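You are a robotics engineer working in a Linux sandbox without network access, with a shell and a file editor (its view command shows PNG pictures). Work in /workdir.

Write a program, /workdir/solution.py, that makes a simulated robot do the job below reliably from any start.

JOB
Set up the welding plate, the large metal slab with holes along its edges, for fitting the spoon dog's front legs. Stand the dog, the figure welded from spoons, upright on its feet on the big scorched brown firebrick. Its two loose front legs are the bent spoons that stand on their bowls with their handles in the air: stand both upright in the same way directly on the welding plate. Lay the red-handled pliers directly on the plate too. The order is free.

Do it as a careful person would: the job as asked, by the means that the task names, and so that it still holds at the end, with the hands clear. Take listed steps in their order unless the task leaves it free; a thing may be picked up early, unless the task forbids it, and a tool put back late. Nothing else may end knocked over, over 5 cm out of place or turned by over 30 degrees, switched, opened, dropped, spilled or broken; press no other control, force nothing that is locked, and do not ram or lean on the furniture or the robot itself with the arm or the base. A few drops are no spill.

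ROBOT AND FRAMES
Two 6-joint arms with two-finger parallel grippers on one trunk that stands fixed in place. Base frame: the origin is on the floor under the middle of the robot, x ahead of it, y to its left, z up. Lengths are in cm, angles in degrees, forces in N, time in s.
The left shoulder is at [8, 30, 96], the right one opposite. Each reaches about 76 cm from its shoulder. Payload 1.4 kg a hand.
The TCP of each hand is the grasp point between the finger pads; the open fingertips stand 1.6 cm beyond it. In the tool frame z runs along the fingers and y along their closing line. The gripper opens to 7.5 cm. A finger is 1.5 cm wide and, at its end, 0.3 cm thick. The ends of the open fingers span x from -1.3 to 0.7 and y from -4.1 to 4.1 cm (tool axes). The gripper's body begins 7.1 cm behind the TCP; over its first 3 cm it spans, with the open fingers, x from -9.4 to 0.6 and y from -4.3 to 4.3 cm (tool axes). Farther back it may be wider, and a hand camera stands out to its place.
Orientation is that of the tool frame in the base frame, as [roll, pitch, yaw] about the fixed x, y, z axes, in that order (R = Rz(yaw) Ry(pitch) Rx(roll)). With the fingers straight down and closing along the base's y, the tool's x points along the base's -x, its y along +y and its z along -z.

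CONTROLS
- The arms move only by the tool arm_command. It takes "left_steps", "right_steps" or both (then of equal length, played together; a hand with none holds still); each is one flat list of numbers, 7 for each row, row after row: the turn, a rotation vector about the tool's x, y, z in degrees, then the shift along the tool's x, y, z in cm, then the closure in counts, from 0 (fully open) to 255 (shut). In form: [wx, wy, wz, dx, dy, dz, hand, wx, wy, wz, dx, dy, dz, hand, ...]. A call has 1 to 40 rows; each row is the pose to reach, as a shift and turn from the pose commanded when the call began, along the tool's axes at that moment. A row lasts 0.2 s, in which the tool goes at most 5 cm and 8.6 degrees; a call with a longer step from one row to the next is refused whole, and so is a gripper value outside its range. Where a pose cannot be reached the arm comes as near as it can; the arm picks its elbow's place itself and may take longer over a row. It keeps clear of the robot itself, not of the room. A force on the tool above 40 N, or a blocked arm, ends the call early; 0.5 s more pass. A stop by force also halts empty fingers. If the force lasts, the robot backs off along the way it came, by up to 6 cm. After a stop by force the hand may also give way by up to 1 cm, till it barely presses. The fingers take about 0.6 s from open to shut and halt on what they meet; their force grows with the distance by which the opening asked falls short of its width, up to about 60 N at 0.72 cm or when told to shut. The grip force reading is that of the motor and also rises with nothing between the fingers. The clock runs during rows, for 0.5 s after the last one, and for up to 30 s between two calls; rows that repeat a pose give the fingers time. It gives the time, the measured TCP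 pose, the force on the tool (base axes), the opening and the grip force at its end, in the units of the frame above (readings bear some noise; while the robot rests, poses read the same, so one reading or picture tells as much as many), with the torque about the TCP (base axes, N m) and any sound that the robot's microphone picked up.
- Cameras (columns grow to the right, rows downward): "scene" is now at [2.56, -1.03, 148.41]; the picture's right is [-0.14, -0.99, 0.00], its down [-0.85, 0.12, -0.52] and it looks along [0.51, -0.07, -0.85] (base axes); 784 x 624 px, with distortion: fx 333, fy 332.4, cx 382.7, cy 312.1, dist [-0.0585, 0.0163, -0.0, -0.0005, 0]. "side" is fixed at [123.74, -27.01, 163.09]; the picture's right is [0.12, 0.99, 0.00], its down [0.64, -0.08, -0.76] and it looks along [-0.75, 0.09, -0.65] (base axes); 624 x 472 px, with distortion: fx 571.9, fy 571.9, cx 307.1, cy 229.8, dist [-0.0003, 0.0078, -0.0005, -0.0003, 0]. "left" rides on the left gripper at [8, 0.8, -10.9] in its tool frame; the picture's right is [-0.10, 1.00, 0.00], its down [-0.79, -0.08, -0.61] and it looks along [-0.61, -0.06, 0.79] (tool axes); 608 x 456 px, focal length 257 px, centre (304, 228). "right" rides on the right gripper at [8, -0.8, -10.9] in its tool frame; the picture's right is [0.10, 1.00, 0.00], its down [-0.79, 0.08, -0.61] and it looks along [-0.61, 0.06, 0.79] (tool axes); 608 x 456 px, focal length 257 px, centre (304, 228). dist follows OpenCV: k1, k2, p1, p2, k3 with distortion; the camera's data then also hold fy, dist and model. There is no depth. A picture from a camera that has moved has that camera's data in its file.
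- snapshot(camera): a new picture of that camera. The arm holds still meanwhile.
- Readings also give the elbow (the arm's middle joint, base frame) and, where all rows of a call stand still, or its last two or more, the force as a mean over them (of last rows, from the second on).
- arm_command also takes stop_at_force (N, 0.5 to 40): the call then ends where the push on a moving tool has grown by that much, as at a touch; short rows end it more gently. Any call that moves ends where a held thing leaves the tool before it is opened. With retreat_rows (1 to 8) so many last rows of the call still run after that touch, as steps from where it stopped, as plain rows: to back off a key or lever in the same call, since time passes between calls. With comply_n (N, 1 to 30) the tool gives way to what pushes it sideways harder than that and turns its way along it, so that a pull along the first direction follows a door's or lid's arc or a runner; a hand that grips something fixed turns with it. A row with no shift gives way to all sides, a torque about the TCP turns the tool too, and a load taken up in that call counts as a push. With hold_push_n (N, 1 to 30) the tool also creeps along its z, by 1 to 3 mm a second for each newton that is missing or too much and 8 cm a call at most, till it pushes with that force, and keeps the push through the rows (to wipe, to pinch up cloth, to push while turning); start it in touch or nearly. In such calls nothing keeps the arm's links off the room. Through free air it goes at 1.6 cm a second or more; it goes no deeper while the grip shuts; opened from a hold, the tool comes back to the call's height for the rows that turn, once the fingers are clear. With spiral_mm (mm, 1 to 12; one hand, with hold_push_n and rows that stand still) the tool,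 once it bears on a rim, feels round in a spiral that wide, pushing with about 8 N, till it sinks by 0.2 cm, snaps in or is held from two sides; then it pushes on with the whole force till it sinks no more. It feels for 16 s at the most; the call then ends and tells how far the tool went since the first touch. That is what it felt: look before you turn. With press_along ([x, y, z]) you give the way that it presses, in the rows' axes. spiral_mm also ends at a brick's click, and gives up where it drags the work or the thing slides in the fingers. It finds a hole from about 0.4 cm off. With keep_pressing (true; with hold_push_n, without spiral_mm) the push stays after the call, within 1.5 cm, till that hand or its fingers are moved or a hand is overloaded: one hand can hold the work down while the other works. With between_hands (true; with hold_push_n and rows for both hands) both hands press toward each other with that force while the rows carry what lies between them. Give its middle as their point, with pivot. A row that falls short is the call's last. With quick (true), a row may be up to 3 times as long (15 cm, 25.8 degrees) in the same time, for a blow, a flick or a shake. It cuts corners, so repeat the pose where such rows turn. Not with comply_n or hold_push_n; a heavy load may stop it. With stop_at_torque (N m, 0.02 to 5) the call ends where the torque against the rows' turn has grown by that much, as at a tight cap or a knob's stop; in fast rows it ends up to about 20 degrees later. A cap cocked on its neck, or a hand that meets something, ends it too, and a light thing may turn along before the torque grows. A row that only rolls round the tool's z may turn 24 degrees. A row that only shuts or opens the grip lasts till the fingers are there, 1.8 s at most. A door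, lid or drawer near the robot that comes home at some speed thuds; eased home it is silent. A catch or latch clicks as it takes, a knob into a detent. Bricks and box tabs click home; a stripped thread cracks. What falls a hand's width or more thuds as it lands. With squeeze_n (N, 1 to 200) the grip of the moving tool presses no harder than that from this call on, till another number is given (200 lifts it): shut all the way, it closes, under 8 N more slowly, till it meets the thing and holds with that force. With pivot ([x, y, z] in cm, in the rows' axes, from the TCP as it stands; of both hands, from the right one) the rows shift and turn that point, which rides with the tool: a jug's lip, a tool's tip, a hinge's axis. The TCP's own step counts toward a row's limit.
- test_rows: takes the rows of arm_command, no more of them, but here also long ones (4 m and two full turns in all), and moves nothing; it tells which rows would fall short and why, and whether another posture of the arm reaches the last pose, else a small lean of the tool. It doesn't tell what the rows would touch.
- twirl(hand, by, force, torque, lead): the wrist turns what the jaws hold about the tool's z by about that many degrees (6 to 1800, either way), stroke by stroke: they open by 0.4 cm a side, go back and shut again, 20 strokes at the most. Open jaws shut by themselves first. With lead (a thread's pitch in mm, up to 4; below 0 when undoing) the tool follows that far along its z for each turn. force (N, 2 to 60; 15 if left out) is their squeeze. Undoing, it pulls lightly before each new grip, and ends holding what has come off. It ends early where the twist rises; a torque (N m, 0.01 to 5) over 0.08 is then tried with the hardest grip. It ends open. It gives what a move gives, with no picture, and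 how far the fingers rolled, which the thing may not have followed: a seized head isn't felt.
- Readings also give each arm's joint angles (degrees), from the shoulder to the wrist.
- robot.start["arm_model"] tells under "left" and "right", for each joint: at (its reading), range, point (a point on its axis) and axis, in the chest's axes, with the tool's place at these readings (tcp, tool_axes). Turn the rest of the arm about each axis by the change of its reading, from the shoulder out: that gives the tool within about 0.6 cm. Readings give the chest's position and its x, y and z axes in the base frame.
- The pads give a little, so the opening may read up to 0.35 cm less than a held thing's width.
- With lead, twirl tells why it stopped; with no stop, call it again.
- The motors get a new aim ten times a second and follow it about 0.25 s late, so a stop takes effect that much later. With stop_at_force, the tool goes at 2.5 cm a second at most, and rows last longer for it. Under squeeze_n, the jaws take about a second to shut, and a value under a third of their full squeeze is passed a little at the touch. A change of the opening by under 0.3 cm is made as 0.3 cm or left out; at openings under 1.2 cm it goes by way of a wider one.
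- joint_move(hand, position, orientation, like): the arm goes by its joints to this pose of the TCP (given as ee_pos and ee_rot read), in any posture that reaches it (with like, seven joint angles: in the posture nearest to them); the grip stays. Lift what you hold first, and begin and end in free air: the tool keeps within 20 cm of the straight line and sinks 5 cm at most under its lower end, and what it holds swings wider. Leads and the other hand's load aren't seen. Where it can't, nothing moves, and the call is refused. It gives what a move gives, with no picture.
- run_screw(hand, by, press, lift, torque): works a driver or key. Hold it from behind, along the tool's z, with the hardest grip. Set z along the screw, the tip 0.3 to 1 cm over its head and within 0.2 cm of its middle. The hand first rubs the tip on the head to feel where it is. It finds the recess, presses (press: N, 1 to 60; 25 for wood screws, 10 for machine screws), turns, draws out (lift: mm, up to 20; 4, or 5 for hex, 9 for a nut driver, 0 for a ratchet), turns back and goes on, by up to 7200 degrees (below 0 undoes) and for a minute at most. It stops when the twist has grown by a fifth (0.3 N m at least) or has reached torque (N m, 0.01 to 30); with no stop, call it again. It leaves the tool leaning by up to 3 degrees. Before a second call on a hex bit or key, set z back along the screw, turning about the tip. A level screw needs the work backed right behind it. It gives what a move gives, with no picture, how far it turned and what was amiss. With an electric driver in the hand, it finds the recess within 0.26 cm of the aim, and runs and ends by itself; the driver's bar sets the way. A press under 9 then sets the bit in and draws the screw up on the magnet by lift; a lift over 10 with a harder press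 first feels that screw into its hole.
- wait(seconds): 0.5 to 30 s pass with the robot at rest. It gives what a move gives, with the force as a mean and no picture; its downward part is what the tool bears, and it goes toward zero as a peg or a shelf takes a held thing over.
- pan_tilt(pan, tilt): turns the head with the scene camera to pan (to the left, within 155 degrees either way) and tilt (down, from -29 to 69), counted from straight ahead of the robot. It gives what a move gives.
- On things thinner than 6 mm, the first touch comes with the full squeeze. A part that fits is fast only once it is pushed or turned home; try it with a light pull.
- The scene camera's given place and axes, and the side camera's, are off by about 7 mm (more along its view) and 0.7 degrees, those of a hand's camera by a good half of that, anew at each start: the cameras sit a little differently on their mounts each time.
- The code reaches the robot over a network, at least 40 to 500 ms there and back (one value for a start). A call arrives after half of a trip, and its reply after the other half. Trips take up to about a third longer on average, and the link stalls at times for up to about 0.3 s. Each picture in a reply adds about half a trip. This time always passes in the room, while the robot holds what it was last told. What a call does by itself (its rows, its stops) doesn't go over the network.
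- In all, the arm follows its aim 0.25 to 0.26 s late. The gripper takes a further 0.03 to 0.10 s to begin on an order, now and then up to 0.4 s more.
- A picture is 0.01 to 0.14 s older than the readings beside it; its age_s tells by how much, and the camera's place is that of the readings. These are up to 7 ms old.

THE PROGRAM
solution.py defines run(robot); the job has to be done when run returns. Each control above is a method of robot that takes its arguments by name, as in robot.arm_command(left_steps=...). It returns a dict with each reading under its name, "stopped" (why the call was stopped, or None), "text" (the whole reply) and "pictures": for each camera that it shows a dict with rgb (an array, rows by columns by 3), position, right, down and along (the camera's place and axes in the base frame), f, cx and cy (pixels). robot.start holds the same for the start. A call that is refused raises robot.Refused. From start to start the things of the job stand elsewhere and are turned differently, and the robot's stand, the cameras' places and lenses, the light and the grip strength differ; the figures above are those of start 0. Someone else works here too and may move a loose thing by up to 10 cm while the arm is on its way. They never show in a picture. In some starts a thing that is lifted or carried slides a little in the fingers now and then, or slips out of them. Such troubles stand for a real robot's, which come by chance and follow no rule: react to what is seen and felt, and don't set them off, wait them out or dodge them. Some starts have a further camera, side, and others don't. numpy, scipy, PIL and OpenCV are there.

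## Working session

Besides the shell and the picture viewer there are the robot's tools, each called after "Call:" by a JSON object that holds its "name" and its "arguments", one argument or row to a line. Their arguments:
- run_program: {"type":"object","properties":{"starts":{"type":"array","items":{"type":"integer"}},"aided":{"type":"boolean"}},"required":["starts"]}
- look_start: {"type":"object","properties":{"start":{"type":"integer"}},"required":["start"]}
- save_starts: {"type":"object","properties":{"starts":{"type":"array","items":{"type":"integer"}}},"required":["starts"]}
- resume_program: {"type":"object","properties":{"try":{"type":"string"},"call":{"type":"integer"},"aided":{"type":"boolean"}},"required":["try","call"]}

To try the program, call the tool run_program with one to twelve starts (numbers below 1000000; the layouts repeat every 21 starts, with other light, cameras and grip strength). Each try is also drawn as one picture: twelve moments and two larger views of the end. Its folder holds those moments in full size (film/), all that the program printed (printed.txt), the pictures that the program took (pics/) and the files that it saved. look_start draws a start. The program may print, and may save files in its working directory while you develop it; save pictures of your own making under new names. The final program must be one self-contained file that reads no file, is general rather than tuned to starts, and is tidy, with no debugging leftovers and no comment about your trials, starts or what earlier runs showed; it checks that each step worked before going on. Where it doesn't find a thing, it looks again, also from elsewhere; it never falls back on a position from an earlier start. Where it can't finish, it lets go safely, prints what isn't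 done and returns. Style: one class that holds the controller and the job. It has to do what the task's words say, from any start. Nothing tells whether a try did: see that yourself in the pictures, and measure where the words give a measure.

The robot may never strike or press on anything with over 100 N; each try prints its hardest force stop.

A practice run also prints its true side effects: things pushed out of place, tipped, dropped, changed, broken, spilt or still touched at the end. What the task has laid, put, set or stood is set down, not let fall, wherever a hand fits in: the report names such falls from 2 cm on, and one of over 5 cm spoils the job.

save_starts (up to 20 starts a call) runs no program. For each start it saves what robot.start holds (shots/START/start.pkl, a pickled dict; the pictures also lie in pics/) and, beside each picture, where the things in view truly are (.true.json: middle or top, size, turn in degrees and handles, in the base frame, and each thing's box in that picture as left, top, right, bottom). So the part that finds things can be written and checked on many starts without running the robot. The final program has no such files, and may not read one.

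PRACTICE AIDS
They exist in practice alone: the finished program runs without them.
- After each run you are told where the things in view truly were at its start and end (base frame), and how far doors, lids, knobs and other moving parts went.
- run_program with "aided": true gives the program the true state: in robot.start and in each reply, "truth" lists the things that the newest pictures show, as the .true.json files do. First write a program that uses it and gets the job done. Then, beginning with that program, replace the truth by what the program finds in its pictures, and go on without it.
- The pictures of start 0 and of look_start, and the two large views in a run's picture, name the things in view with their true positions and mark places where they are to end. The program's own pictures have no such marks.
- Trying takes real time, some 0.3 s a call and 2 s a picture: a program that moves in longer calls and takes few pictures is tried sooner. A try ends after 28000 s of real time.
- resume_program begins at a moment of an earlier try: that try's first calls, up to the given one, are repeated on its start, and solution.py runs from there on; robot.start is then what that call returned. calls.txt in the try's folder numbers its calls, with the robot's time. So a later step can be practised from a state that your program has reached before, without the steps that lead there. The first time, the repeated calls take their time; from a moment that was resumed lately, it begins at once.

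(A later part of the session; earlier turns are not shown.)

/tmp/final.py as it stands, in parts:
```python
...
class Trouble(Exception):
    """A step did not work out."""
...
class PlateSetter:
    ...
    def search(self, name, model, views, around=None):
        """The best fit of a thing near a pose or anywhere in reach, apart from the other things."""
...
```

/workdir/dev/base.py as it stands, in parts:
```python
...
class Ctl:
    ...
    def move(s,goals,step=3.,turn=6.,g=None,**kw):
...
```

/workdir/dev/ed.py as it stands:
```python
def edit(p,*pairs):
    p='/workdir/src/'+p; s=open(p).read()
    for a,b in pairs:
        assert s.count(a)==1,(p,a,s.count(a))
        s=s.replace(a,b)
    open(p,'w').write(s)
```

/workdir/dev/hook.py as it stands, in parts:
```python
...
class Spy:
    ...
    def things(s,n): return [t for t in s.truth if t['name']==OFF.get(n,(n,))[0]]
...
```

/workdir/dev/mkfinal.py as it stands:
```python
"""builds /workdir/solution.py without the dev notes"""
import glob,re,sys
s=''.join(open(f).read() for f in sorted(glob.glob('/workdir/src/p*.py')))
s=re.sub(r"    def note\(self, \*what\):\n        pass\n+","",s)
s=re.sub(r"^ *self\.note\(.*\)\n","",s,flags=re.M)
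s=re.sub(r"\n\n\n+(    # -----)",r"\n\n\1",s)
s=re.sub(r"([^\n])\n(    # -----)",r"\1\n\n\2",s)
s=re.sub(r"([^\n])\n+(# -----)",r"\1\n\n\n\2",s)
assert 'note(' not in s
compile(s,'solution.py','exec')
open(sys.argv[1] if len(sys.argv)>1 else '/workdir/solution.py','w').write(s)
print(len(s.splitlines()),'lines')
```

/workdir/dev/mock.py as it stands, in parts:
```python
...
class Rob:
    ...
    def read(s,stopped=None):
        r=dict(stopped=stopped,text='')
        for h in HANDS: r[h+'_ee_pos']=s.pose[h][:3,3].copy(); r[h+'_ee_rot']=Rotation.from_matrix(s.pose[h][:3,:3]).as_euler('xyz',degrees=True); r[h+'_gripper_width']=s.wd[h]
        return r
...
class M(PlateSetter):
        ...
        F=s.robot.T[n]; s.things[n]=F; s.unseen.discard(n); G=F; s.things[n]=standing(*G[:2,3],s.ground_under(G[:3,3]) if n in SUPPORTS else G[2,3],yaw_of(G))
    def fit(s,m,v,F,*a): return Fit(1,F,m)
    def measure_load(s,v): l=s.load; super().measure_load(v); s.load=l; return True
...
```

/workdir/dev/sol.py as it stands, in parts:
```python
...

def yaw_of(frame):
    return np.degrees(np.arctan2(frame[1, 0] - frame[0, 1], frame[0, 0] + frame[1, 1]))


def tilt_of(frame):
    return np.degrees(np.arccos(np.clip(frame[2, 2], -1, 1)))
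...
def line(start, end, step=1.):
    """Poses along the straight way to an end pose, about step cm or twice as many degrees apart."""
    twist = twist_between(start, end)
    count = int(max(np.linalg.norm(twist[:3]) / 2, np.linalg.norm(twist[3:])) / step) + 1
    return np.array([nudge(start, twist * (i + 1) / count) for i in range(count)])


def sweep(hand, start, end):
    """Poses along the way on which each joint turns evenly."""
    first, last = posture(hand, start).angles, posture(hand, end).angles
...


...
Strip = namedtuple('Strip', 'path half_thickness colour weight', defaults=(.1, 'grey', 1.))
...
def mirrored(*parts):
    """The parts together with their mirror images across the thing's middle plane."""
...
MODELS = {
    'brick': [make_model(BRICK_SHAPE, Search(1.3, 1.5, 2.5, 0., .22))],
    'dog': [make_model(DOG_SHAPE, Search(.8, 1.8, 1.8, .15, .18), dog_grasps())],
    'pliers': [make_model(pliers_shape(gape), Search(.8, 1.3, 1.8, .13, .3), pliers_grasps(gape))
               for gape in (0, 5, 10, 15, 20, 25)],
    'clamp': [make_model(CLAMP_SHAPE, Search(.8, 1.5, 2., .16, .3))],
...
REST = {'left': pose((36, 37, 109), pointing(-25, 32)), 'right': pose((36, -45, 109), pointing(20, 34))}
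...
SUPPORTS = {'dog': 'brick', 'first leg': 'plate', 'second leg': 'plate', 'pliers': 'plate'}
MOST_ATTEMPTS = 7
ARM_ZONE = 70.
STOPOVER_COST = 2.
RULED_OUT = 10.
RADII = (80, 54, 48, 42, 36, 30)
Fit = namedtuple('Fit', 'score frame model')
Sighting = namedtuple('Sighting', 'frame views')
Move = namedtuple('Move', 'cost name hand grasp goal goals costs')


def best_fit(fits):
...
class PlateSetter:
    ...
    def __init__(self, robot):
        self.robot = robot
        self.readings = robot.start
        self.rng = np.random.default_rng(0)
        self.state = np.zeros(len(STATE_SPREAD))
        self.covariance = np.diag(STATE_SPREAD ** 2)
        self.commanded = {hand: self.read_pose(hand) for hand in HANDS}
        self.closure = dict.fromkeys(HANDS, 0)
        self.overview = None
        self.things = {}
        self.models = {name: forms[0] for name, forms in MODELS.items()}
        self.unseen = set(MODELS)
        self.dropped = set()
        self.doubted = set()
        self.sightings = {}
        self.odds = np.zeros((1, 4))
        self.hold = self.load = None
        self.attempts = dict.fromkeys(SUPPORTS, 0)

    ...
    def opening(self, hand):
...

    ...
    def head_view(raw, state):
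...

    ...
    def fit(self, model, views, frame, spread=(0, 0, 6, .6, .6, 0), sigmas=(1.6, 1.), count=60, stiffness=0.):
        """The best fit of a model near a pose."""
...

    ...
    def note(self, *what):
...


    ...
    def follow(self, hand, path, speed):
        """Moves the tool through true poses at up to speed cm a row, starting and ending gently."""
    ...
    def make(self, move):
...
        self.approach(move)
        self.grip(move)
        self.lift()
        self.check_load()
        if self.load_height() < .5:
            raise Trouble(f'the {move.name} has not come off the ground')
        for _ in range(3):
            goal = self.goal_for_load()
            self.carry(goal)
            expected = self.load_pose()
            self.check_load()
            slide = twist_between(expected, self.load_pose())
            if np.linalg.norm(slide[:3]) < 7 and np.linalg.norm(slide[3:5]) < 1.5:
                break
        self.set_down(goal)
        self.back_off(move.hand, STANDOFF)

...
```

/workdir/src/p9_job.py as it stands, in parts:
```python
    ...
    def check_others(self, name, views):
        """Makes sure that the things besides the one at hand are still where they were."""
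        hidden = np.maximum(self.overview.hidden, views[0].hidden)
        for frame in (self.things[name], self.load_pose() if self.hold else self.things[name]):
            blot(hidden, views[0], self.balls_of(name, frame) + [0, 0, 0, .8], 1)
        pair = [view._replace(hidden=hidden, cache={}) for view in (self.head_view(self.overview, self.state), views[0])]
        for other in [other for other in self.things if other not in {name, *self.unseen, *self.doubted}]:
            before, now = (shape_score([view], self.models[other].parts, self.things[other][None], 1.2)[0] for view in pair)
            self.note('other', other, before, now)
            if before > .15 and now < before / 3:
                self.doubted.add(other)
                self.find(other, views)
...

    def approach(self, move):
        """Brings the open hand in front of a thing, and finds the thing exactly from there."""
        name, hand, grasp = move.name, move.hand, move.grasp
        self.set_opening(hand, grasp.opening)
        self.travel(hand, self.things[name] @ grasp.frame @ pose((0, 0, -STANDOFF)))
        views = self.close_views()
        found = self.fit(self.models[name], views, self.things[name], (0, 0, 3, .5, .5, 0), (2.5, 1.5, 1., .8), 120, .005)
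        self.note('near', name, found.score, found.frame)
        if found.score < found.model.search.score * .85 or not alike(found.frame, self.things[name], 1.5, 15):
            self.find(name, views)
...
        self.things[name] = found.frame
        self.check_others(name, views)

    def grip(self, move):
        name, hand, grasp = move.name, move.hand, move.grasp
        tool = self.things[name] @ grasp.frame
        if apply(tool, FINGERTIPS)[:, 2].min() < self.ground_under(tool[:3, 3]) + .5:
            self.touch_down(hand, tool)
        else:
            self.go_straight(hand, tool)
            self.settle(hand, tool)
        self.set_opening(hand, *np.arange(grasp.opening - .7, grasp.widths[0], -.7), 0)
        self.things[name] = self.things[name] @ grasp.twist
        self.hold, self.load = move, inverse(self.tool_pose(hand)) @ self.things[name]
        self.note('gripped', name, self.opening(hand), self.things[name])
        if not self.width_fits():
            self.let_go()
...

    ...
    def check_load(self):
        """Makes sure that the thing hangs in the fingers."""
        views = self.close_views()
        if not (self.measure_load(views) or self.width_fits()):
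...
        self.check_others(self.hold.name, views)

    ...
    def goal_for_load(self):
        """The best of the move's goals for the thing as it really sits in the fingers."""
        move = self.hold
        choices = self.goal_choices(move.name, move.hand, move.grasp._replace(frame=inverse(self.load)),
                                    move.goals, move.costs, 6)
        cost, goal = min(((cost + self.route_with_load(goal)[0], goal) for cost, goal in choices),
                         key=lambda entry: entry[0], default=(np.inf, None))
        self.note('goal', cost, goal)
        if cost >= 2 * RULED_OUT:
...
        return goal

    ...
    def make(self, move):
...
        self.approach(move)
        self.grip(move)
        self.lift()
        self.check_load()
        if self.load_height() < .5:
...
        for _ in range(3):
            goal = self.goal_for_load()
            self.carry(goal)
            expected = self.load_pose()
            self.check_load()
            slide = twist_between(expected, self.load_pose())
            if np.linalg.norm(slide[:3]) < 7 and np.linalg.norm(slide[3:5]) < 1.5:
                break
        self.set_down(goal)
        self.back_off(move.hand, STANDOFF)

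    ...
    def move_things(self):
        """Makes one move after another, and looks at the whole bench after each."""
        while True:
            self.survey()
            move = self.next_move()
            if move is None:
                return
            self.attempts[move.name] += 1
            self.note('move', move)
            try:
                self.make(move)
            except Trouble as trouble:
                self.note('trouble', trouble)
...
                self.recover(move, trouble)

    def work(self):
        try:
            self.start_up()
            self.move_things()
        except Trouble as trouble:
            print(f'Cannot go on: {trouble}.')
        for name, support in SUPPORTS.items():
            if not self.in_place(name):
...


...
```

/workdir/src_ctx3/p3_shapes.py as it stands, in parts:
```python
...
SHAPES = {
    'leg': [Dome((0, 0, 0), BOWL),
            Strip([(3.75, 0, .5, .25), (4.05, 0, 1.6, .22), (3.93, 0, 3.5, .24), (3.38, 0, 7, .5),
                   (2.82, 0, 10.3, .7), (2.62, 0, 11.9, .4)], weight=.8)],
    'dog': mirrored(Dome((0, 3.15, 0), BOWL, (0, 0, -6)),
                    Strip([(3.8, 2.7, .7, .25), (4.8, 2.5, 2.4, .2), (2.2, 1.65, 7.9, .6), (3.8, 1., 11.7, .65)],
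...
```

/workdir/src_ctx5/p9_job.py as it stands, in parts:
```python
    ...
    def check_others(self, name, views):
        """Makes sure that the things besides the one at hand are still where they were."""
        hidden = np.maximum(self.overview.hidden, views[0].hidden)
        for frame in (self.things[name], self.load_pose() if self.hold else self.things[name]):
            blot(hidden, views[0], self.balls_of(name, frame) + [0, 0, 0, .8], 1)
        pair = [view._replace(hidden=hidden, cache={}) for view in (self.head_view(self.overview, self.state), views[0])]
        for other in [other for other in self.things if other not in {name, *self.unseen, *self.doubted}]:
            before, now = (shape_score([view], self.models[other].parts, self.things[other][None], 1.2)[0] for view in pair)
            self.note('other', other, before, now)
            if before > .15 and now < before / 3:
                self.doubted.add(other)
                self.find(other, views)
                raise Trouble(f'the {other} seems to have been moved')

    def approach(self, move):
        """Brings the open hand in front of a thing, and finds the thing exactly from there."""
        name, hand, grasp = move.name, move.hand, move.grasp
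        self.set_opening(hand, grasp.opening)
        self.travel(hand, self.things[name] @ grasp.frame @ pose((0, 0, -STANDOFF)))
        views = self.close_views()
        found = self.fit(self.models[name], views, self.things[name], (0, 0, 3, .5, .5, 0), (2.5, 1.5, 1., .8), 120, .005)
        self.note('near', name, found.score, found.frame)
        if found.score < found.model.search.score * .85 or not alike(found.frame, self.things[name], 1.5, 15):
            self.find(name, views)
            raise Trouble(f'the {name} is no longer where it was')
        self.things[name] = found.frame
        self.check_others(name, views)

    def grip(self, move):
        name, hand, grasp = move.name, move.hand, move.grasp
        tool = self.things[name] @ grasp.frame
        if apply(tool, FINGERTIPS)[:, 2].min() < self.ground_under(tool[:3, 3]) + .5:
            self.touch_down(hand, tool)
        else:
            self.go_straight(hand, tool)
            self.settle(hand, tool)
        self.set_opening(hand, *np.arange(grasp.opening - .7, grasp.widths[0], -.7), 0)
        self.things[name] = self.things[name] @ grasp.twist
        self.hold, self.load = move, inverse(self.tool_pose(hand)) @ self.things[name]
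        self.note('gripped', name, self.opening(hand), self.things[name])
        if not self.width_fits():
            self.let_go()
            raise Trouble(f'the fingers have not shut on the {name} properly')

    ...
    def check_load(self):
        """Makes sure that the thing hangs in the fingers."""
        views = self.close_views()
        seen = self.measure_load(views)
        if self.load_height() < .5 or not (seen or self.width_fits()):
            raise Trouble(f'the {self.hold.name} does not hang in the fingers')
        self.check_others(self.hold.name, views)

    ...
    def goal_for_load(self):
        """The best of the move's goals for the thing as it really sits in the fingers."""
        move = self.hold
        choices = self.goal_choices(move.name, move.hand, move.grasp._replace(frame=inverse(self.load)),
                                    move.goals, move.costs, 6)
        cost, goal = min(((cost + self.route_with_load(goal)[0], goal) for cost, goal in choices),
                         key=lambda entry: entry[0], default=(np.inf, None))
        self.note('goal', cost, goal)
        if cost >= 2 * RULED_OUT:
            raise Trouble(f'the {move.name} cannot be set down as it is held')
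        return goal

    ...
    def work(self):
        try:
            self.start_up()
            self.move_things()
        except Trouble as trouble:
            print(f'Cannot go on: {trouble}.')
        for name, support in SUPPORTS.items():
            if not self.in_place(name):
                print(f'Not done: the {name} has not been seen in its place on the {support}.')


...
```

Call:
{"name": "run_program", "arguments": {
  "starts": [0,9,11],
  "aided": true
}}

```text
start 0: the program ran to its end; ended at 718 s after 328 calls; force stops 0; side effects: none; picture: runs/030_start0/film.png
truly, at the start (base frame, cm): spoon dog middle [58.6, -27.2, 96.2], turned -152.0 degrees; scorched firebrick middle [56.9, -8.2, 88.5], turned -90.0 degrees; bent spoon leg middle [50.6, 11.9, 91.1], turned 98.0 degrees; welding plate middle [53.8, -30.3, 86.0], turned -90.0 degrees; bent spoon leg middle [46.5, 23.5, 91.1], turned -89.0 degrees; pliers middle [58.2, 18.9, 85.8], turned -90.0 degrees; teaspoon middle [46.5, 36.0, 85.4], turned -90.0 degrees; teaspoon middle [54.9, 33.5, 85.4], turned -93.0 degrees; spoon handle middle [49.1, 47.5, 85.4], turned to 0.0 degrees (shut 0.0, open 90.0); teaspoon middle [59.7, 33.0, 85.4], turned -86.0 degrees; spoon handle middle [54.2, 46.5, 85.4], turned to 0.0 degrees (shut 0.0, open 90.0); earth clamp middle [41.3, 4.6, 86.2], turned -90.0 degrees; earth clamp lever middle [41.3, 5.0, 89.8], turned to -1.0 degrees (shut 0.0, open 22.0); top bench drawer middle [58.0, 25.2, 71.5], slid to 0.0 (shut 0.0, open 38.0); spoon handle middle [59.8, 46.5, 85.4], turned to 0.0 degrees (shut 0.0, open 90.0); steel shim middle [43.6, -6.0, 87.3], turned -98.0 degrees
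truly, at the end (base frame, cm): spoon dog middle [61.1, -3.8, 99.1], turned -109.0 degrees; scorched firebrick middle [56.9, -8.2, 88.5], turned -90.0 degrees; bent spoon leg middle [45.6, -40.2, 93.1], turned 99.0 degrees; welding plate middle [53.8, -30.3, 86.0], turned -90.0 degrees; bent spoon leg middle [56.5, -33.4, 93.1], turned -116.0 degrees; pliers middle [44.5, -24.7, 87.8], turned -88.0 degrees; teaspoon middle [46.5, 36.0, 85.4], turned -90.0 degrees; spoon handle middle [49.1, 47.5, 85.4], turned to 0.0 degrees (shut 0.0, open 90.0); teaspoon middle [54.9, 33.5, 85.4], turned -93.0 degrees; spoon handle middle [54.2, 46.5, 85.4], turned to 0.0 degrees (shut 0.0, open 90.0); white firebrick middle [58.9, -56.1, 88.4], turned -90.0 degrees; teaspoon middle [59.7, 33.0, 85.4], turned -86.0 degrees; tablespoon middle [49.0, 58.4, 85.5], turned -89.0 degrees; spoon handle middle [59.8, 46.5, 85.4], turned to 0.0 degrees (shut 0.0, open 90.0); tablespoon middle [54.6, 57.4, 85.5], turned -92.0 degrees; earth clamp lever middle [41.3, 5.0, 89.8], turned to -1.0 degrees (shut 0.0, open 22.0)
truly, parts that move: spoon handle turns from 0 (shut) to 90 (open) degrees: 0 at the start, 0 to 0 on the way, 0 at the end; spoon handle turns from 0 (shut) to 90 (open) degrees: 0 at the start, 0 to 0 on the way, 0 at the end; earth clamp lever turns from 0 (shut) to 22 (open) degrees: -1 at the start, -1 to -1 on the way, -1 at the end; top bench drawer slides from 0 (shut) to 380 (open) mm: 0 at the start, 0 to 0 on the way, 0 at the end; spoon handle turns from 0 (shut) to 90 (open) degrees: 0 at the start, 0 to 0 on the way, 0 at the end; torch trigger slides from 0 (shut) to 5 (open) mm: -0 at the start, -0 to -0 on the way, -0 at the end; spoon handle turns from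 0 (shut) to 90 (open) degrees: 0 at the start, 0 to 0 on the way, 0 at the end
51 SOMEONE dog [2.6 6.2]
56 the dog is no longer where it was
131 SOMEONE first leg [4.7 8.2]
136 the first leg is no longer where it was
281 SOMEONE pliers [-8.2  1.4]
286 the pliers is no longer where it was

start 9: the program ran to its end; ended at 700 s after 330 calls; force stops 0; side effects: none; picture: runs/030_start9/film.png
truly, at the start (base frame, cm): spoon dog middle [53.6, -22.2, 96.2], turned -152.0 degrees; scorched firebrick middle [51.9, -3.2, 88.5], turned -90.0 degrees; bent spoon leg middle [45.0, 17.2, 91.1], turned -26.0 degrees; welding plate middle [48.8, -25.3, 86.0], turned -90.0 degrees; bent spoon leg middle [42.9, 26.7, 91.1], turned -80.0 degrees; pliers middle [53.2, 23.9, 85.8], turned -90.0 degrees; teaspoon middle [41.5, 41.0, 85.4], turned -90.0 degrees; earth clamp middle [36.3, 9.6, 86.2], turned -90.0 degrees; earth clamp lever middle [36.3, 10.0, 89.8], turned to -1.0 degrees (shut 0.0, open 22.0); teaspoon middle [49.9, 38.5, 85.4], turned -93.0 degrees; steel shim middle [38.6, -1.0, 87.3], turned -98.0 degrees; teaspoon middle [54.7, 38.0, 85.4], turned -86.0 degrees; spoon handle offcut middle [40.4, -0.5, 87.5], turned -112.0 degrees; spoon handle middle [44.1, 52.5, 85.4], turned to 0.0 degrees (shut 0.0, open 90.0); top bench drawer middle [53.0, 30.2, 71.5], slid to 0.0 (shut 0.0, open 38.0); spoon handle middle [49.2, 51.5, 85.4], turned to 0.0 degrees (shut 0.0, open 90.0)
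truly, at the end (base frame, cm): spoon dog middle [54.4, 2.2, 99.1], turned -100.0 degrees; scorched firebrick middle [51.9, -3.2, 88.5], turned -90.0 degrees; bent spoon leg middle [43.6, -38.9, 93.1], turned -32.0 degrees; welding plate middle [48.8, -25.3, 86.0], turned -90.0 degrees; bent spoon leg middle [57.2, -33.8, 93.1], turned -120.0 degrees; pliers middle [43.4, -22.2, 87.8], turned -50.0 degrees; teaspoon middle [41.5, 41.0, 85.4], turned -90.0 degrees; teaspoon middle [49.9, 38.5, 85.4], turned -93.0 degrees; white firebrick middle [53.9, -51.1, 88.4], turned -90.0 degrees; teaspoon middle [54.7, 38.0, 85.4], turned -86.0 degrees; spoon handle middle [44.1, 52.5, 85.4], turned to 0.0 degrees (shut 0.0, open 90.0); spoon handle middle [49.2, 51.5, 85.4], turned to 0.0 degrees (shut 0.0, open 90.0); earth clamp lever middle [36.3, 10.0, 89.8], turned to -1.0 degrees (shut 0.0, open 22.0); spoon handle middle [54.8, 51.5, 85.4], turned to 0.0 degrees (shut 0.0, open 90.0); earth clamp middle [36.3, 9.5, 86.2], turned -90.0 degrees; torch trigger middle [64.6, 39.7, 86.4], slid to -0.0 (shut 0.0, open 0.5)
truly, parts that move: earth clamp lever turns from 0 (shut) to 22 (open) degrees: -1 at the start, -1 to -1 on the way, -1 at the end; spoon handle turns from 0 (shut) to 90 (open) degrees: 0 at the start, 0 to 0 on the way, 0 at the end; top bench drawer slides from 0 (shut) to 380 (open) mm: 0 at the start, 0 to 0 on the way, 0 at the end; spoon handle turns from 0 (shut) to 90 (open) degrees: 0 at the start, 0 to 0 on the way, 0 at the end; spoon handle turns from 0 (shut) to 90 (open) degrees: 0 at the start, 0 to 0 on the way, 0 at the end; torch trigger slides from 0 (shut) to 5 (open) mm: -0 at the start, -0 to -0 on the way, -0 at the end; spoon handle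 turns from 0 (shut) to 90 (open) degrees: 0 at the start, 0 to 0 on the way, 0 at the end
52 SOMEONE dog [ 1.6 -5.9]
57 the dog is no longer where it was
128 SOMEONE first leg [ 4.7 -4. ]
133 the first leg is no longer where it was
279 SOMEONE pliers [-0.6 -6.2]
284 the pliers is no longer where it was

start 11: the program ran to its end; ended at 700 s after 362 calls; force stops 0; side effects: none; picture: runs/030_start11/film.png
truly, at the start (base frame, cm): spoon dog middle [63.6, -22.2, 96.2], turned -152.0 degrees; scorched firebrick middle [61.9, -3.2, 88.5], turned -90.0 degrees; bent spoon leg middle [54.9, 16.8, 91.1], turned 36.0 degrees; welding plate middle [58.8, -25.3, 86.0], turned -90.0 degrees; bent spoon leg middle [54.9, 25.4, 91.1], turned 165.0 degrees; pliers middle [63.2, 23.9, 85.8], turned -90.0 degrees; teaspoon middle [51.5, 41.0, 85.4], turned -90.0 degrees; earth clamp middle [46.3, 9.6, 86.2], turned -90.0 degrees; earth clamp lever middle [46.3, 10.0, 89.8], turned to -1.0 degrees (shut 0.0, open 22.0); teaspoon middle [59.9, 38.5, 85.4], turned -93.0 degrees; teaspoon middle [64.7, 38.0, 85.4], turned -86.0 degrees; spoon handle middle [54.1, 52.5, 85.4], turned to 0.0 degrees (shut 0.0, open 90.0); top bench drawer middle [63.0, 30.2, 71.5], slid to 0.0 (shut 0.0, open 38.0); spoon handle middle [59.2, 51.5, 85.4], turned to 0.0 degrees (shut 0.0, open 90.0); steel shim middle [48.6, -1.0, 87.3], turned -98.0 degrees; spoon handle offcut middle [50.4, -0.5, 87.5], turned -112.0 degrees
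truly, at the end (base frame, cm): spoon dog middle [63.1, 2.6, 99.2], turned -86.0 degrees; scorched firebrick middle [61.9, -3.2, 88.5], turned -90.0 degrees; bent spoon leg middle [48.9, -46.2, 93.1], turned 70.0 degrees; welding plate middle [58.8, -25.3, 86.0], turned -90.0 degrees; bent spoon leg middle [57.7, -34.3, 93.1], turned 59.0 degrees; pliers middle [48.6, -19.1, 87.8], turned -93.0 degrees; teaspoon middle [51.5, 41.0, 85.4], turned -90.0 degrees; spoon handle middle [54.1, 52.5, 85.4], turned to 0.0 degrees (shut 0.0, open 90.0); teaspoon middle [59.9, 38.5, 85.4], turned -93.0 degrees; white firebrick middle [63.9, -51.1, 88.4], turned -90.0 degrees; earth clamp lever middle [46.3, 10.0, 89.8], turned to -1.0 degrees (shut 0.0, open 22.0); spoon handle middle [59.2, 51.5, 85.4], turned to 0.0 degrees (shut 0.0, open 90.0); earth clamp middle [46.3, 9.5, 86.2], turned -90.0 degrees; teaspoon middle [64.7, 38.0, 85.4], turned -86.0 degrees; tablespoon middle [54.0, 63.4, 85.5], turned -89.0 degrees; spoon handle middle [64.8, 51.5, 85.4], turned to 0.0 degrees (shut 0.0, open 90.0)
truly, parts that move: earth clamp lever turns from 0 (shut) to 22 (open) degrees: -1 at the start, -1 to -1 on the way, -1 at the end; spoon handle turns from 0 (shut) to 90 (open) degrees: 0 at the start, 0 to 0 on the way, 0 at the end; top bench drawer slides from 0 (shut) to 380 (open) mm: 0 at the start, 0 to 0 on the way, 0 at the end; spoon handle turns from 0 (shut) to 90 (open) degrees: 0 at the start, 0 to 0 on the way, 0 at the end; spoon handle turns from 0 (shut) to 90 (open) degrees: 0 at the start, 0 to 0 on the way, 0 at the end; torch trigger slides from 0 (shut) to 5 (open) mm: -0 at the start, -0 to -0 on the way, -0 at the end; spoon handle turns from 0 (shut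) to 90 (open) degrees: 0 at the start, 0 to 0 on the way, 0 at the end
51 SOMEONE dog [5.  4.3]
56 the dog is no longer where it was
127 SOMEONE first leg [-4.   5.2]
132 the first leg is no longer where it was
313 SOMEONE pliers [ 2.  -5.8]
318 the pliers is no longer where it was
```

```bash
cd /workdir; cd dev; python3 - <<'E'
from ed import *
edit('p9_job.py',
("""                self.note('trouble', trouble)
""","""                self.note('trouble', trouble)
                print(f'Setback while moving the {move.name}: {trouble}.')
"""),
("raise Trouble(f'the {name} is no longer where it was')","raise Trouble('it is no longer where it was')"),
("raise Trouble(f'the {other} seems to have been moved')","raise Trouble(f'someone seems to have moved the {other}')"),
("raise Trouble(f'the fingers have not shut on the {name} properly')","raise Trouble('the fingers have not shut on it properly')"),
("raise Trouble(f'the {self.hold.name} does not hang in the fingers')","raise Trouble('it does not hang in the fingers')"),
("raise Trouble(f'the {move.name} cannot be set down as it is held')","raise Trouble('it cannot be set down as it is held')"),
("raise Trouble(f'the {move.name} has not come off the ground')","raise Trouble('it has not come off the ground')"),
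("print(f'Not done: the {name} has not been seen in its place on the {support}.')","print(f'Not done: could not see the {name} in place on the {support}.')"))
E
python3 mkfinal.py /tmp/final.py; python3 - <<'E'
import ast,re,collections
src=open('/tmp/final.py').read(); t=ast.parse(src)
words=collections.Counter(re.findall(r'[A-Za-z_]\w*',src))
names=[n.name for n in ast.walk(t) if isinstance(n,(ast.FunctionDef,ast.ClassDef))]+[x.id for n in t.body if isinstance(n,ast.Assign) for g in n.targets for x in ast.walk(g) if isinstance(x,ast.Name)]
print('once:',[n for n in names if words[n]<2])
for f in ast.walk(t):
    if isinstance(f,ast.FunctionDef):
        loads={x.id for x in ast.walk(f) if isinstance(x,ast.Name) and isinstance(x.ctx,ast.Load)}
        st={x.id for x in ast.walk(f) if isinstance(x,ast.Name) and isinstance(x.ctx,ast.Store)}|{a.arg for a in f.args.args}
        u=st-loads-{'_'}
        if u: print(f.name,u)
for i,l in enumerate(src.splitlines(),1):
    if len(l)>120: print(i,len(l),l.strip()[:150])
print([ (i,l) for i,l in enumerate(src.splitlines(),1) if re.search(r'\b(start [0-9]|trial|debug|run [0-9]|truth|open\()',l)])
E
```

```text
1550 lines
once: ['yaw_of', '__init__']
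345 123 return part._replace(centre=np.multiply(part.centre, (1, -1, 1)), rotation=np.multiply(part.rotation, (-1, 1, -1)))
381 124 return [Strip([(3.3, 0, .75, 1.3), (5.5, 0, .75, 1.25), (7.3, 0, .75, .95 + gape / 57), (8.5, 0, .75, .55 + gape / 36)],
474 122 step, clutter = (gradient[..., 0] * way[chosen, 0] + gradient[..., 1] * way[chosen, 1] for way in (normal, along))
777 121 state -= np.linalg.solve(information, prior @ (state - self.state) + jacobian.T @ (weights * errors.ravel()))
1328 121 pair = [view._replace(hidden=hidden, cache={}) for view in (self.head_view(self.overview, self.state), views[0])]
1330 124 before, now = (shape_score([view], self.models[other].parts, self.things[other][None], 1.2)[0] for view in pair)
1342 122 found = self.fit(self.models[name], views, self.things[name], (0, 0, 3, .5, .5, 0), (2.5, 1.5, 1., .8), 120, .005)
1509 127 self.follow(hand, np.concatenate([line(start, back), sweep(hand, back, high), sweep(hand, high, REST[hand])]), 3.5)
[]
```

```bash
cd /workdir/dev; python3 - <<'E'
from ed import *
edit('p1_geometry.py',('''def yaw_of(frame):
    return np.degrees(np.arctan2(frame[1, 0] - frame[0, 1], frame[0, 0] + frame[1, 1]))


''',''))
edit('p3_shapes.py',
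("""        return part._replace(centre=np.multiply(part.centre, (1, -1, 1)), rotation=np.multiply(part.rotation, (-1, 1, -1)))
""","""        return part._replace(centre=np.multiply(part.centre, (1, -1, 1)),
                             rotation=np.multiply(part.rotation, (-1, 1, -1)))
"""),
("""    return [Strip([(3.3, 0, .75, 1.3), (5.5, 0, .75, 1.25), (7.3, 0, .75, .95 + gape / 57), (8.5, 0, .75, .55 + gape / 36)],
                  .45, weight=.5)] + mirrored(
""","""    jaws = [(3.3, 0, .75, 1.3), (5.5, 0, .75, 1.25), (7.3, 0, .75, .95 + gape / 57), (8.5, 0, .75, .55 + gape / 36)]
    return [Strip(jaws, .45, weight=.5)] + mirrored(
"""),
("""way[chosen, 1] for way in (normal, along))
""","""way[chosen, 1]
                         for way in (normal, along))
"""))
edit('p5_class.py',
("""            state -= np.linalg.solve(information, prior @ (state - self.state) + jacobian.T @ (weights * errors.ravel()))
""","""            slope = prior @ (state - self.state) + jacobian.T @ (weights * errors.ravel())
            state -= np.linalg.solve(information, slope)
"""),
("""SLACK_SPREAD]), 2)]


SUPPORTS""","""SLACK_SPREAD]), 2)]

SUPPORTS""") if False else ("2)]\n\n\nSUPPORTS","2)]\n\nSUPPORTS"),
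("""MOST_ATTEMPTS = 7
ARM_ZONE = 70.
STOPOVER_COST = 2.
RULED_OUT = 10.
RADII = (80, 54, 48, 42, 36, 30)
Fit =""","""MOST_ATTEMPTS = 7
# The legs are kept this far from the base of the arm that is yet to bring the pliers.
ARM_ZONE = 70.
# Distances from an arm's base to which a hand may be drawn in while it goes across.
RADII = (80, 54, 48, 42, 36, 30)
# Costs are sums of risks.
STOPOVER_COST = 2.
RULED_OUT = 10.

Fit ="""),
("""        self.things = {}
        self.models = {name: forms[0] for name, forms in MODELS.items()}
        self.unseen = set(MODELS)
        self.dropped = set()
        self.doubted = set()
        self.sightings = {}
        self.odds = np.zeros((1, 4))
        self.hold = self.load = None
""","""        self.bare = self.clutter = None
        self.things = {}                    # each thing's pose
        self.models = {name: forms[0] for name, forms in MODELS.items()}
        self.unseen = set(MODELS)
        self.dropped = set()                # things that have yet to be set down properly
        self.doubted = set()                # things that once seemed to have been moved
        self.sightings = {}
        self.odds = np.zeros((1, 4))        # balls that cover the odds and ends
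        self.hold = self.load = None        # the move under way, and the held thing's pose in the tool
"""))
edit('p9_job.py',
("""        pair = [view._replace(hidden=hidden, cache={}) for view in (self.head_view(self.overview, self.state), views[0])]
""","""        earlier = self.head_view(self.overview, self.state)
        pair = [view._replace(hidden=hidden, cache={}) for view in (earlier, views[0])]
"""),
("""self.things[other][None], 1.2)[0] for view in pair)
""","""self.things[other][None], 1.2)[0]
                           for view in pair)
"""),
("""        found = self.fit(self.models[name], views, self.things[name], (0, 0, 3, .5, .5, 0), (2.5, 1.5, 1., .8), 120, .005)
""","""        found = self.fit(self.models[name], views, self.things[name], spread=(0, 0, 3, .5, .5, 0),
                         sigmas=(2.5, 1.5, 1., .8), count=120, stiffness=.005)
"""),
("""            self.follow(hand, np.concatenate([line(start, back), sweep(hand, back, high), sweep(hand, high, REST[hand])]), 3.5)
""","""            path = [line(start, back), sweep(hand, back, high), sweep(hand, high, REST[hand])]
            self.follow(hand, np.concatenate(path), 3.5)
"""),
("""    def grip(self, move):
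""",'''    def grip(self, move):
        """Shuts the fingers gently on a thing, and checks their opening."""
'''),
("""    def work(self):
""",'''    def work(self):
        """Does the job, and tells what is left undone."""
'''))
E
cat > mk.sh <<'E'
#!/bin/bash
# builds /workdir/dev/sol.py (clean + dev aliases) from the parts
cat /workdir/src/p*.py > /workdir/dev/sol.py
cat >> /workdir/dev/sol.py <<'F'
KINDS={n:n.split()[-1] for n in MODELS}; SHAPES={KINDS[n]:m[0].parts for n,m in MODELS.items()}; SEARCHES={KINDS[n]:m[0].search for n,m in MODELS.items()}
def yaw_of(frame): return np.degrees(np.arctan2(frame[1, 0] - frame[0, 1], frame[0, 0] + frame[1, 1]))
F
E
./mk.sh; export OMP_NUM_THREADS=1 OPENBLAS_NUM_THREADS=1; python3 mock.py 2 "dict(slip=(1,9))" 2>&1 | tail -3 | cut -c1-400; python3 mkfinal.py; awk 'length>120' ../solution.py; sed -n '/-- handling/,$p' ../solution.py
```

```text
    found = self.fit(self.models[name], views, self.things[name], spread=(0, 0, 3, .5, .5, 0),
                     sigmas=(2.5, 1.5, 1., .8), count=120, stiffness=.005)
TypeError: M.fit() got an unexpected keyword argument 'spread'
1559 lines
    # ------------------------------------------------------------ handling

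    def close_views(self):
        """What the head and both hands see, with the clamp hidden since it may stand in front."""
        views = [self.hand_look(hand)[0] for hand in HANDS]
        views.insert(0, self.head_view(self.head_snapshot(), self.state))
        if 'clamp' in self.things:
            for view in views:
                blot(view.hidden, view, self.balls_of('clamp'), 1)
        return views

    def check_others(self, name, views):
        """Makes sure that the things besides the one at hand are still where they were."""
        hidden = np.maximum(self.overview.hidden, views[0].hidden)
        for frame in (self.things[name], self.load_pose() if self.hold else self.things[name]):
            blot(hidden, views[0], self.balls_of(name, frame) + [0, 0, 0, .8], 1)
        earlier = self.head_view(self.overview, self.state)
        pair = [view._replace(hidden=hidden, cache={}) for view in (earlier, views[0])]
        for other in [other for other in self.things if other not in {name, *self.unseen, *self.doubted}]:
            before, now = (shape_score([view], self.models[other].parts, self.things[other][None], 1.2)[0]
                           for view in pair)
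            if before > .15 and now < before / 3:
                self.doubted.add(other)
                self.find(other, views)
                raise Trouble(f'someone seems to have moved the {other}')

    def approach(self, move):
        """Brings the open hand in front of a thing, and finds the thing exactly from there."""
        name, hand, grasp = move.name, move.hand, move.grasp
        self.set_opening(hand, grasp.opening)
        self.travel(hand, self.things[name] @ grasp.frame @ pose((0, 0, -STANDOFF)))
        views = self.close_views()
        found = self.fit(self.models[name], views, self.things[name], spread=(0, 0, 3, .5, .5, 0),
                         sigmas=(2.5, 1.5, 1., .8), count=120, stiffness=.005)
        if found.score < found.model.search.score * .85 or not alike(found.frame, self.things[name], 1.5, 15):
            self.find(name, views)
            raise Trouble('it is no longer where it was')
        self.things[name] = found.frame
        self.check_others(name, views)

    def grip(self, move):
        """Shuts the fingers gently on a thing, and checks their opening."""
        name, hand, grasp = move.name, move.hand, move.grasp
        tool = self.things[name] @ grasp.frame
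        if apply(tool, FINGERTIPS)[:, 2].min() < self.ground_under(tool[:3, 3]) + .5:
            self.touch_down(hand, tool)
        else:
            self.go_straight(hand, tool)
            self.settle(hand, tool)
        self.set_opening(hand, *np.arange(grasp.opening - .7, grasp.widths[0], -.7), 0)
        self.things[name] = self.things[name] @ grasp.twist
        self.hold, self.load = move, inverse(self.tool_pose(hand)) @ self.things[name]
        if not self.width_fits():
            self.let_go()
            raise Trouble('the fingers have not shut on it properly')

    def width_fits(self):
        """Whether the shut fingers stand as far apart as the held thing is wide."""
        least_width, most_width = self.hold.grasp.widths
        return least_width <= self.opening(self.hold.hand) <= most_width

    def load_pose(self):
        return self.tool_pose(self.hold.hand) @ self.load

    def load_height(self):
        """How high the held thing's lowest part is above what lies beneath it."""
        balls = self.balls_of(self.hold.name, self.load_pose())
        return (balls[:, 2] - self.ground_under(balls)).min()

    def lift(self):
        hand = self.hold.hand
        above = drawn_in(hand, self.tool_pose(hand), 1, LIFT)
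        self.go_straight(hand, raised(above, .5), 1.)
        self.settle(hand, above)

    def measure_load(self, views):
        """Measures how the held thing sits in the fingers, where it may have slid down or swung.
        Tells whether the pictures show it."""
        name, tool = self.hold.name, self.tool_pose(self.hold.hand)

        def score(model):
            return lambda tools, sigma: shape_score(views, model.parts, tools @ self.load, sigma)

        def refined(start, model=self.models[name]):
            return Fit(*climb(score(model), start, (2, 4, 2, .4, .25, .4), (3, 2, 1.2, .8), self.rng,
                              stiffness=.003, count=120), model)

        slid = [nudge(tool, np.r_[swing * tool[:3, 1], -drop * UP])
                for drop in (0, .8, 1.6, 2.4) for swing in range(-32, 33, 8) if drop or swing]
        slid.sort(key=lambda start: -score(self.models[name])(start[None], 3)[0])
        found, other = best_fit(refined(tool, form) for form in MODELS[name]), best_fit(map(refined, slid[:3]))
        if other.score > 1.15 * found.score + .01:
            found = other
        seen = found.score >= found.model.search.score * .7
        if seen:
            self.load, self.models[name] = inverse(tool) @ found.frame @ self.load, found.model
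        return seen

    def check_load(self):
        """Makes sure that the thing hangs in the fingers."""
        views = self.close_views()
        if not (self.measure_load(views) or self.width_fits()):
            raise Trouble('it does not hang in the fingers')
        self.check_others(self.hold.name, views)

    def route_with_load(self, goal):
        name, hand = self.hold.name, self.hold.hand
        return self.route(hand, self.tool_pose(hand), drawn_in(hand, goal @ inverse(self.load), 1, LIFT),
                          self.opening(hand), name, self.load)

    def goal_for_load(self):
        """The best of the move's goals for the thing as it really sits in the fingers."""
        move = self.hold
        choices = self.goal_choices(move.name, move.hand, move.grasp._replace(frame=inverse(self.load)),
                                    move.goals, move.costs, 6)
        cost, goal = min(((cost + self.route_with_load(goal)[0], goal) for cost, goal in choices),
                         key=lambda entry: entry[0], default=(np.inf, None))
        if cost >= 2 * RULED_OUT:
            raise Trouble('it cannot be set down as it is held')
        return goal

    def carry(self, goal):
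        """Takes the held thing to just above a pose."""
        path = self.route_with_load(goal)[1]
        self.follow(self.hold.hand, path, 2.)
        self.settle(self.hold.hand, path[-1])

    def set_down(self, goal):
        """Stands the held thing at a pose and lets go of it. The dog tips forward easily, so the
        front finger stays close to its tail while the fingers open."""
        name, hand = self.hold.name, self.hold.hand
        self.touch_down(hand, goal @ inverse(self.load))
        self.ease_off(hand)
        self.things[name] = goal
        self.dropped.discard(name)
        if name == 'dog':
            self.set_opening(hand, .7)
            self.command(hand, [pose(.5 * goal[:3, 0]) @ self.commanded[hand]] * 2)
        self.let_go()

    def let_go(self):
        hand, opening = self.hold.hand, self.hold.grasp.opening
        self.hold = None
        self.set_opening(hand, *np.arange(max(self.opening(hand), .7) + .5, opening, .35), opening)

    def back_off(self, hand, distance):
        self.go_straight(hand, self.tool_pose(hand) @ pose((0, 0, -distance)))

    def make(self, move):
        """Takes a thing to a goal, and chooses the goal anew where it has swung or slid aside on the way."""
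        self.approach(move)
        self.grip(move)
        self.lift()
        self.check_load()
        if self.load_height() < .5:
            raise Trouble('it has not come off the ground')
        for _ in range(3):
            goal = self.goal_for_load()
            self.carry(goal)
            expected = self.load_pose()
            self.check_load()
            slide = twist_between(expected, self.load_pose())
            if np.linalg.norm(slide[:3]) < 7 and np.linalg.norm(slide[3:5]) < 1.5:
                break
        self.set_down(goal)
        self.back_off(move.hand, STANDOFF)

    def put_back(self):
        """Returns the held thing to where it was taken from."""
        place = self.things[self.hold.name]
        if not alike(self.load_pose(), place, 5, 30):
            self.carry(place)
        self.set_down(place)

    def put_down_here(self):
        self.set_down(raised(self.load_pose(), -self.load_height()))

    def recover(self, move, trouble):
        """Ends a move that went wrong, with the hand empty and clear."""
        for remedy in (self.put_back, self.put_down_here):
            if self.hold and not isinstance(trouble, Slip):
                try:
                    remedy()
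                except Trouble as further_trouble:
                    trouble = further_trouble
        if self.hold and isinstance(trouble, Slip):
            self.things[move.name] = raised(self.load_pose(), -self.load_height())
            self.dropped.add(move.name)
        if self.hold:
            self.let_go()
        with contextlib.suppress(Trouble):
            self.back_off(move.hand, 4)

    # ------------------------------------------------------------ the job

    def start_up(self):
        """Lifts the hands out of the head's view and calibrates the cameras and the arms."""
        for hand in HANDS:
            start = self.tool_pose(hand)
            back = pose((-6, 0, 6)) @ start
            high = pose((27, 1.2 * ARM_BASE[hand][1], 105), pointing(0, 25))
            path = [line(start, back), sweep(hand, back, high), sweep(hand, high, REST[hand])]
            self.follow(hand, np.concatenate(path), 3.5)
        for pan, tilt in HEAD_AIMS:
            self.readings = self.robot.pan_tilt(pan=pan, tilt=tilt)
            picture = self.head_snapshot()
            if self.locate_plate(picture):
                break
        else:
            raise Trouble('the welding plate was not found')
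        self.set_overview(picture)
        for hand in HANDS:
            for lookout in (*LOOKOUTS[hand], REST[hand]):
                self.follow(hand, sweep(hand, self.tool_pose(hand), lookout), 3.5)
                if lookout is not REST[hand]:
                    self.hand_look(hand)

    def move_things(self):
        """Makes one move after another, and looks at the whole bench after each."""
        while True:
            self.survey()
            move = self.next_move()
            if move is None:
                return
            self.attempts[move.name] += 1
            try:
                self.make(move)
            except Trouble as trouble:
                print(f'Setback while moving the {move.name}: {trouble}.')
                self.recover(move, trouble)

    def work(self):
        """Does the job, and tells what is left undone."""
        try:
            self.start_up()
            self.move_things()
        except Trouble as trouble:
            print(f'Cannot go on: {trouble}.')
        for name, support in SUPPORTS.items():
            if not self.in_place(name):
                print(f'Not done: could not see the {name} in place on the {support}.')


def run(robot):
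    PlateSetter(robot).work()
```

```bash
cd /workdir/dev; sed -i 's/def fit(s,m,v,F,\*a):/def fit(s,m,v,F,*a,**k):/' mock.py; export OMP_NUM_THREADS=1 OPENBLAS_NUM_THREADS=1; python3 mock.py 2 "dict(slip=(1,9))" 2>&1 | tail -3 | cut -c1-500; cd ..; python3 -c "import solution; print('imports')"; md5sum solution.py; cp solution.py dev/final_v1.py
```

```text
dogR 1.6[58,-4,90 y-109 az-57>-15 l55 r7.9/4.5] !! the right arm stopped: the held thing left the tool Setback while moving the dog: the right arm stopped: the held thing left the tool.
dogR 1.7[58,-4,90 y-109 az-57>-15 l55 r7.9/4.5] firL 3.5[45,-13,87 y59 az23>-20 l45 r13.1/4.1] firR 0.9[49,-40,87 y59 az-16>-16 l36 r10.4/12.5] secL 3.5[45,-17,87 y40 az-50>-43 l55 r10.4/6.0] secR 1.0[44,-44,87 y50 az-36>-26 l36 r8.3/14.1] pliL 2.3[46,-18,87 y-80 az-71>-61 l43 r6.0/5.3] calls 118
imports
cac739d14f9a740425a8f41e751d0f63  solution.py
```

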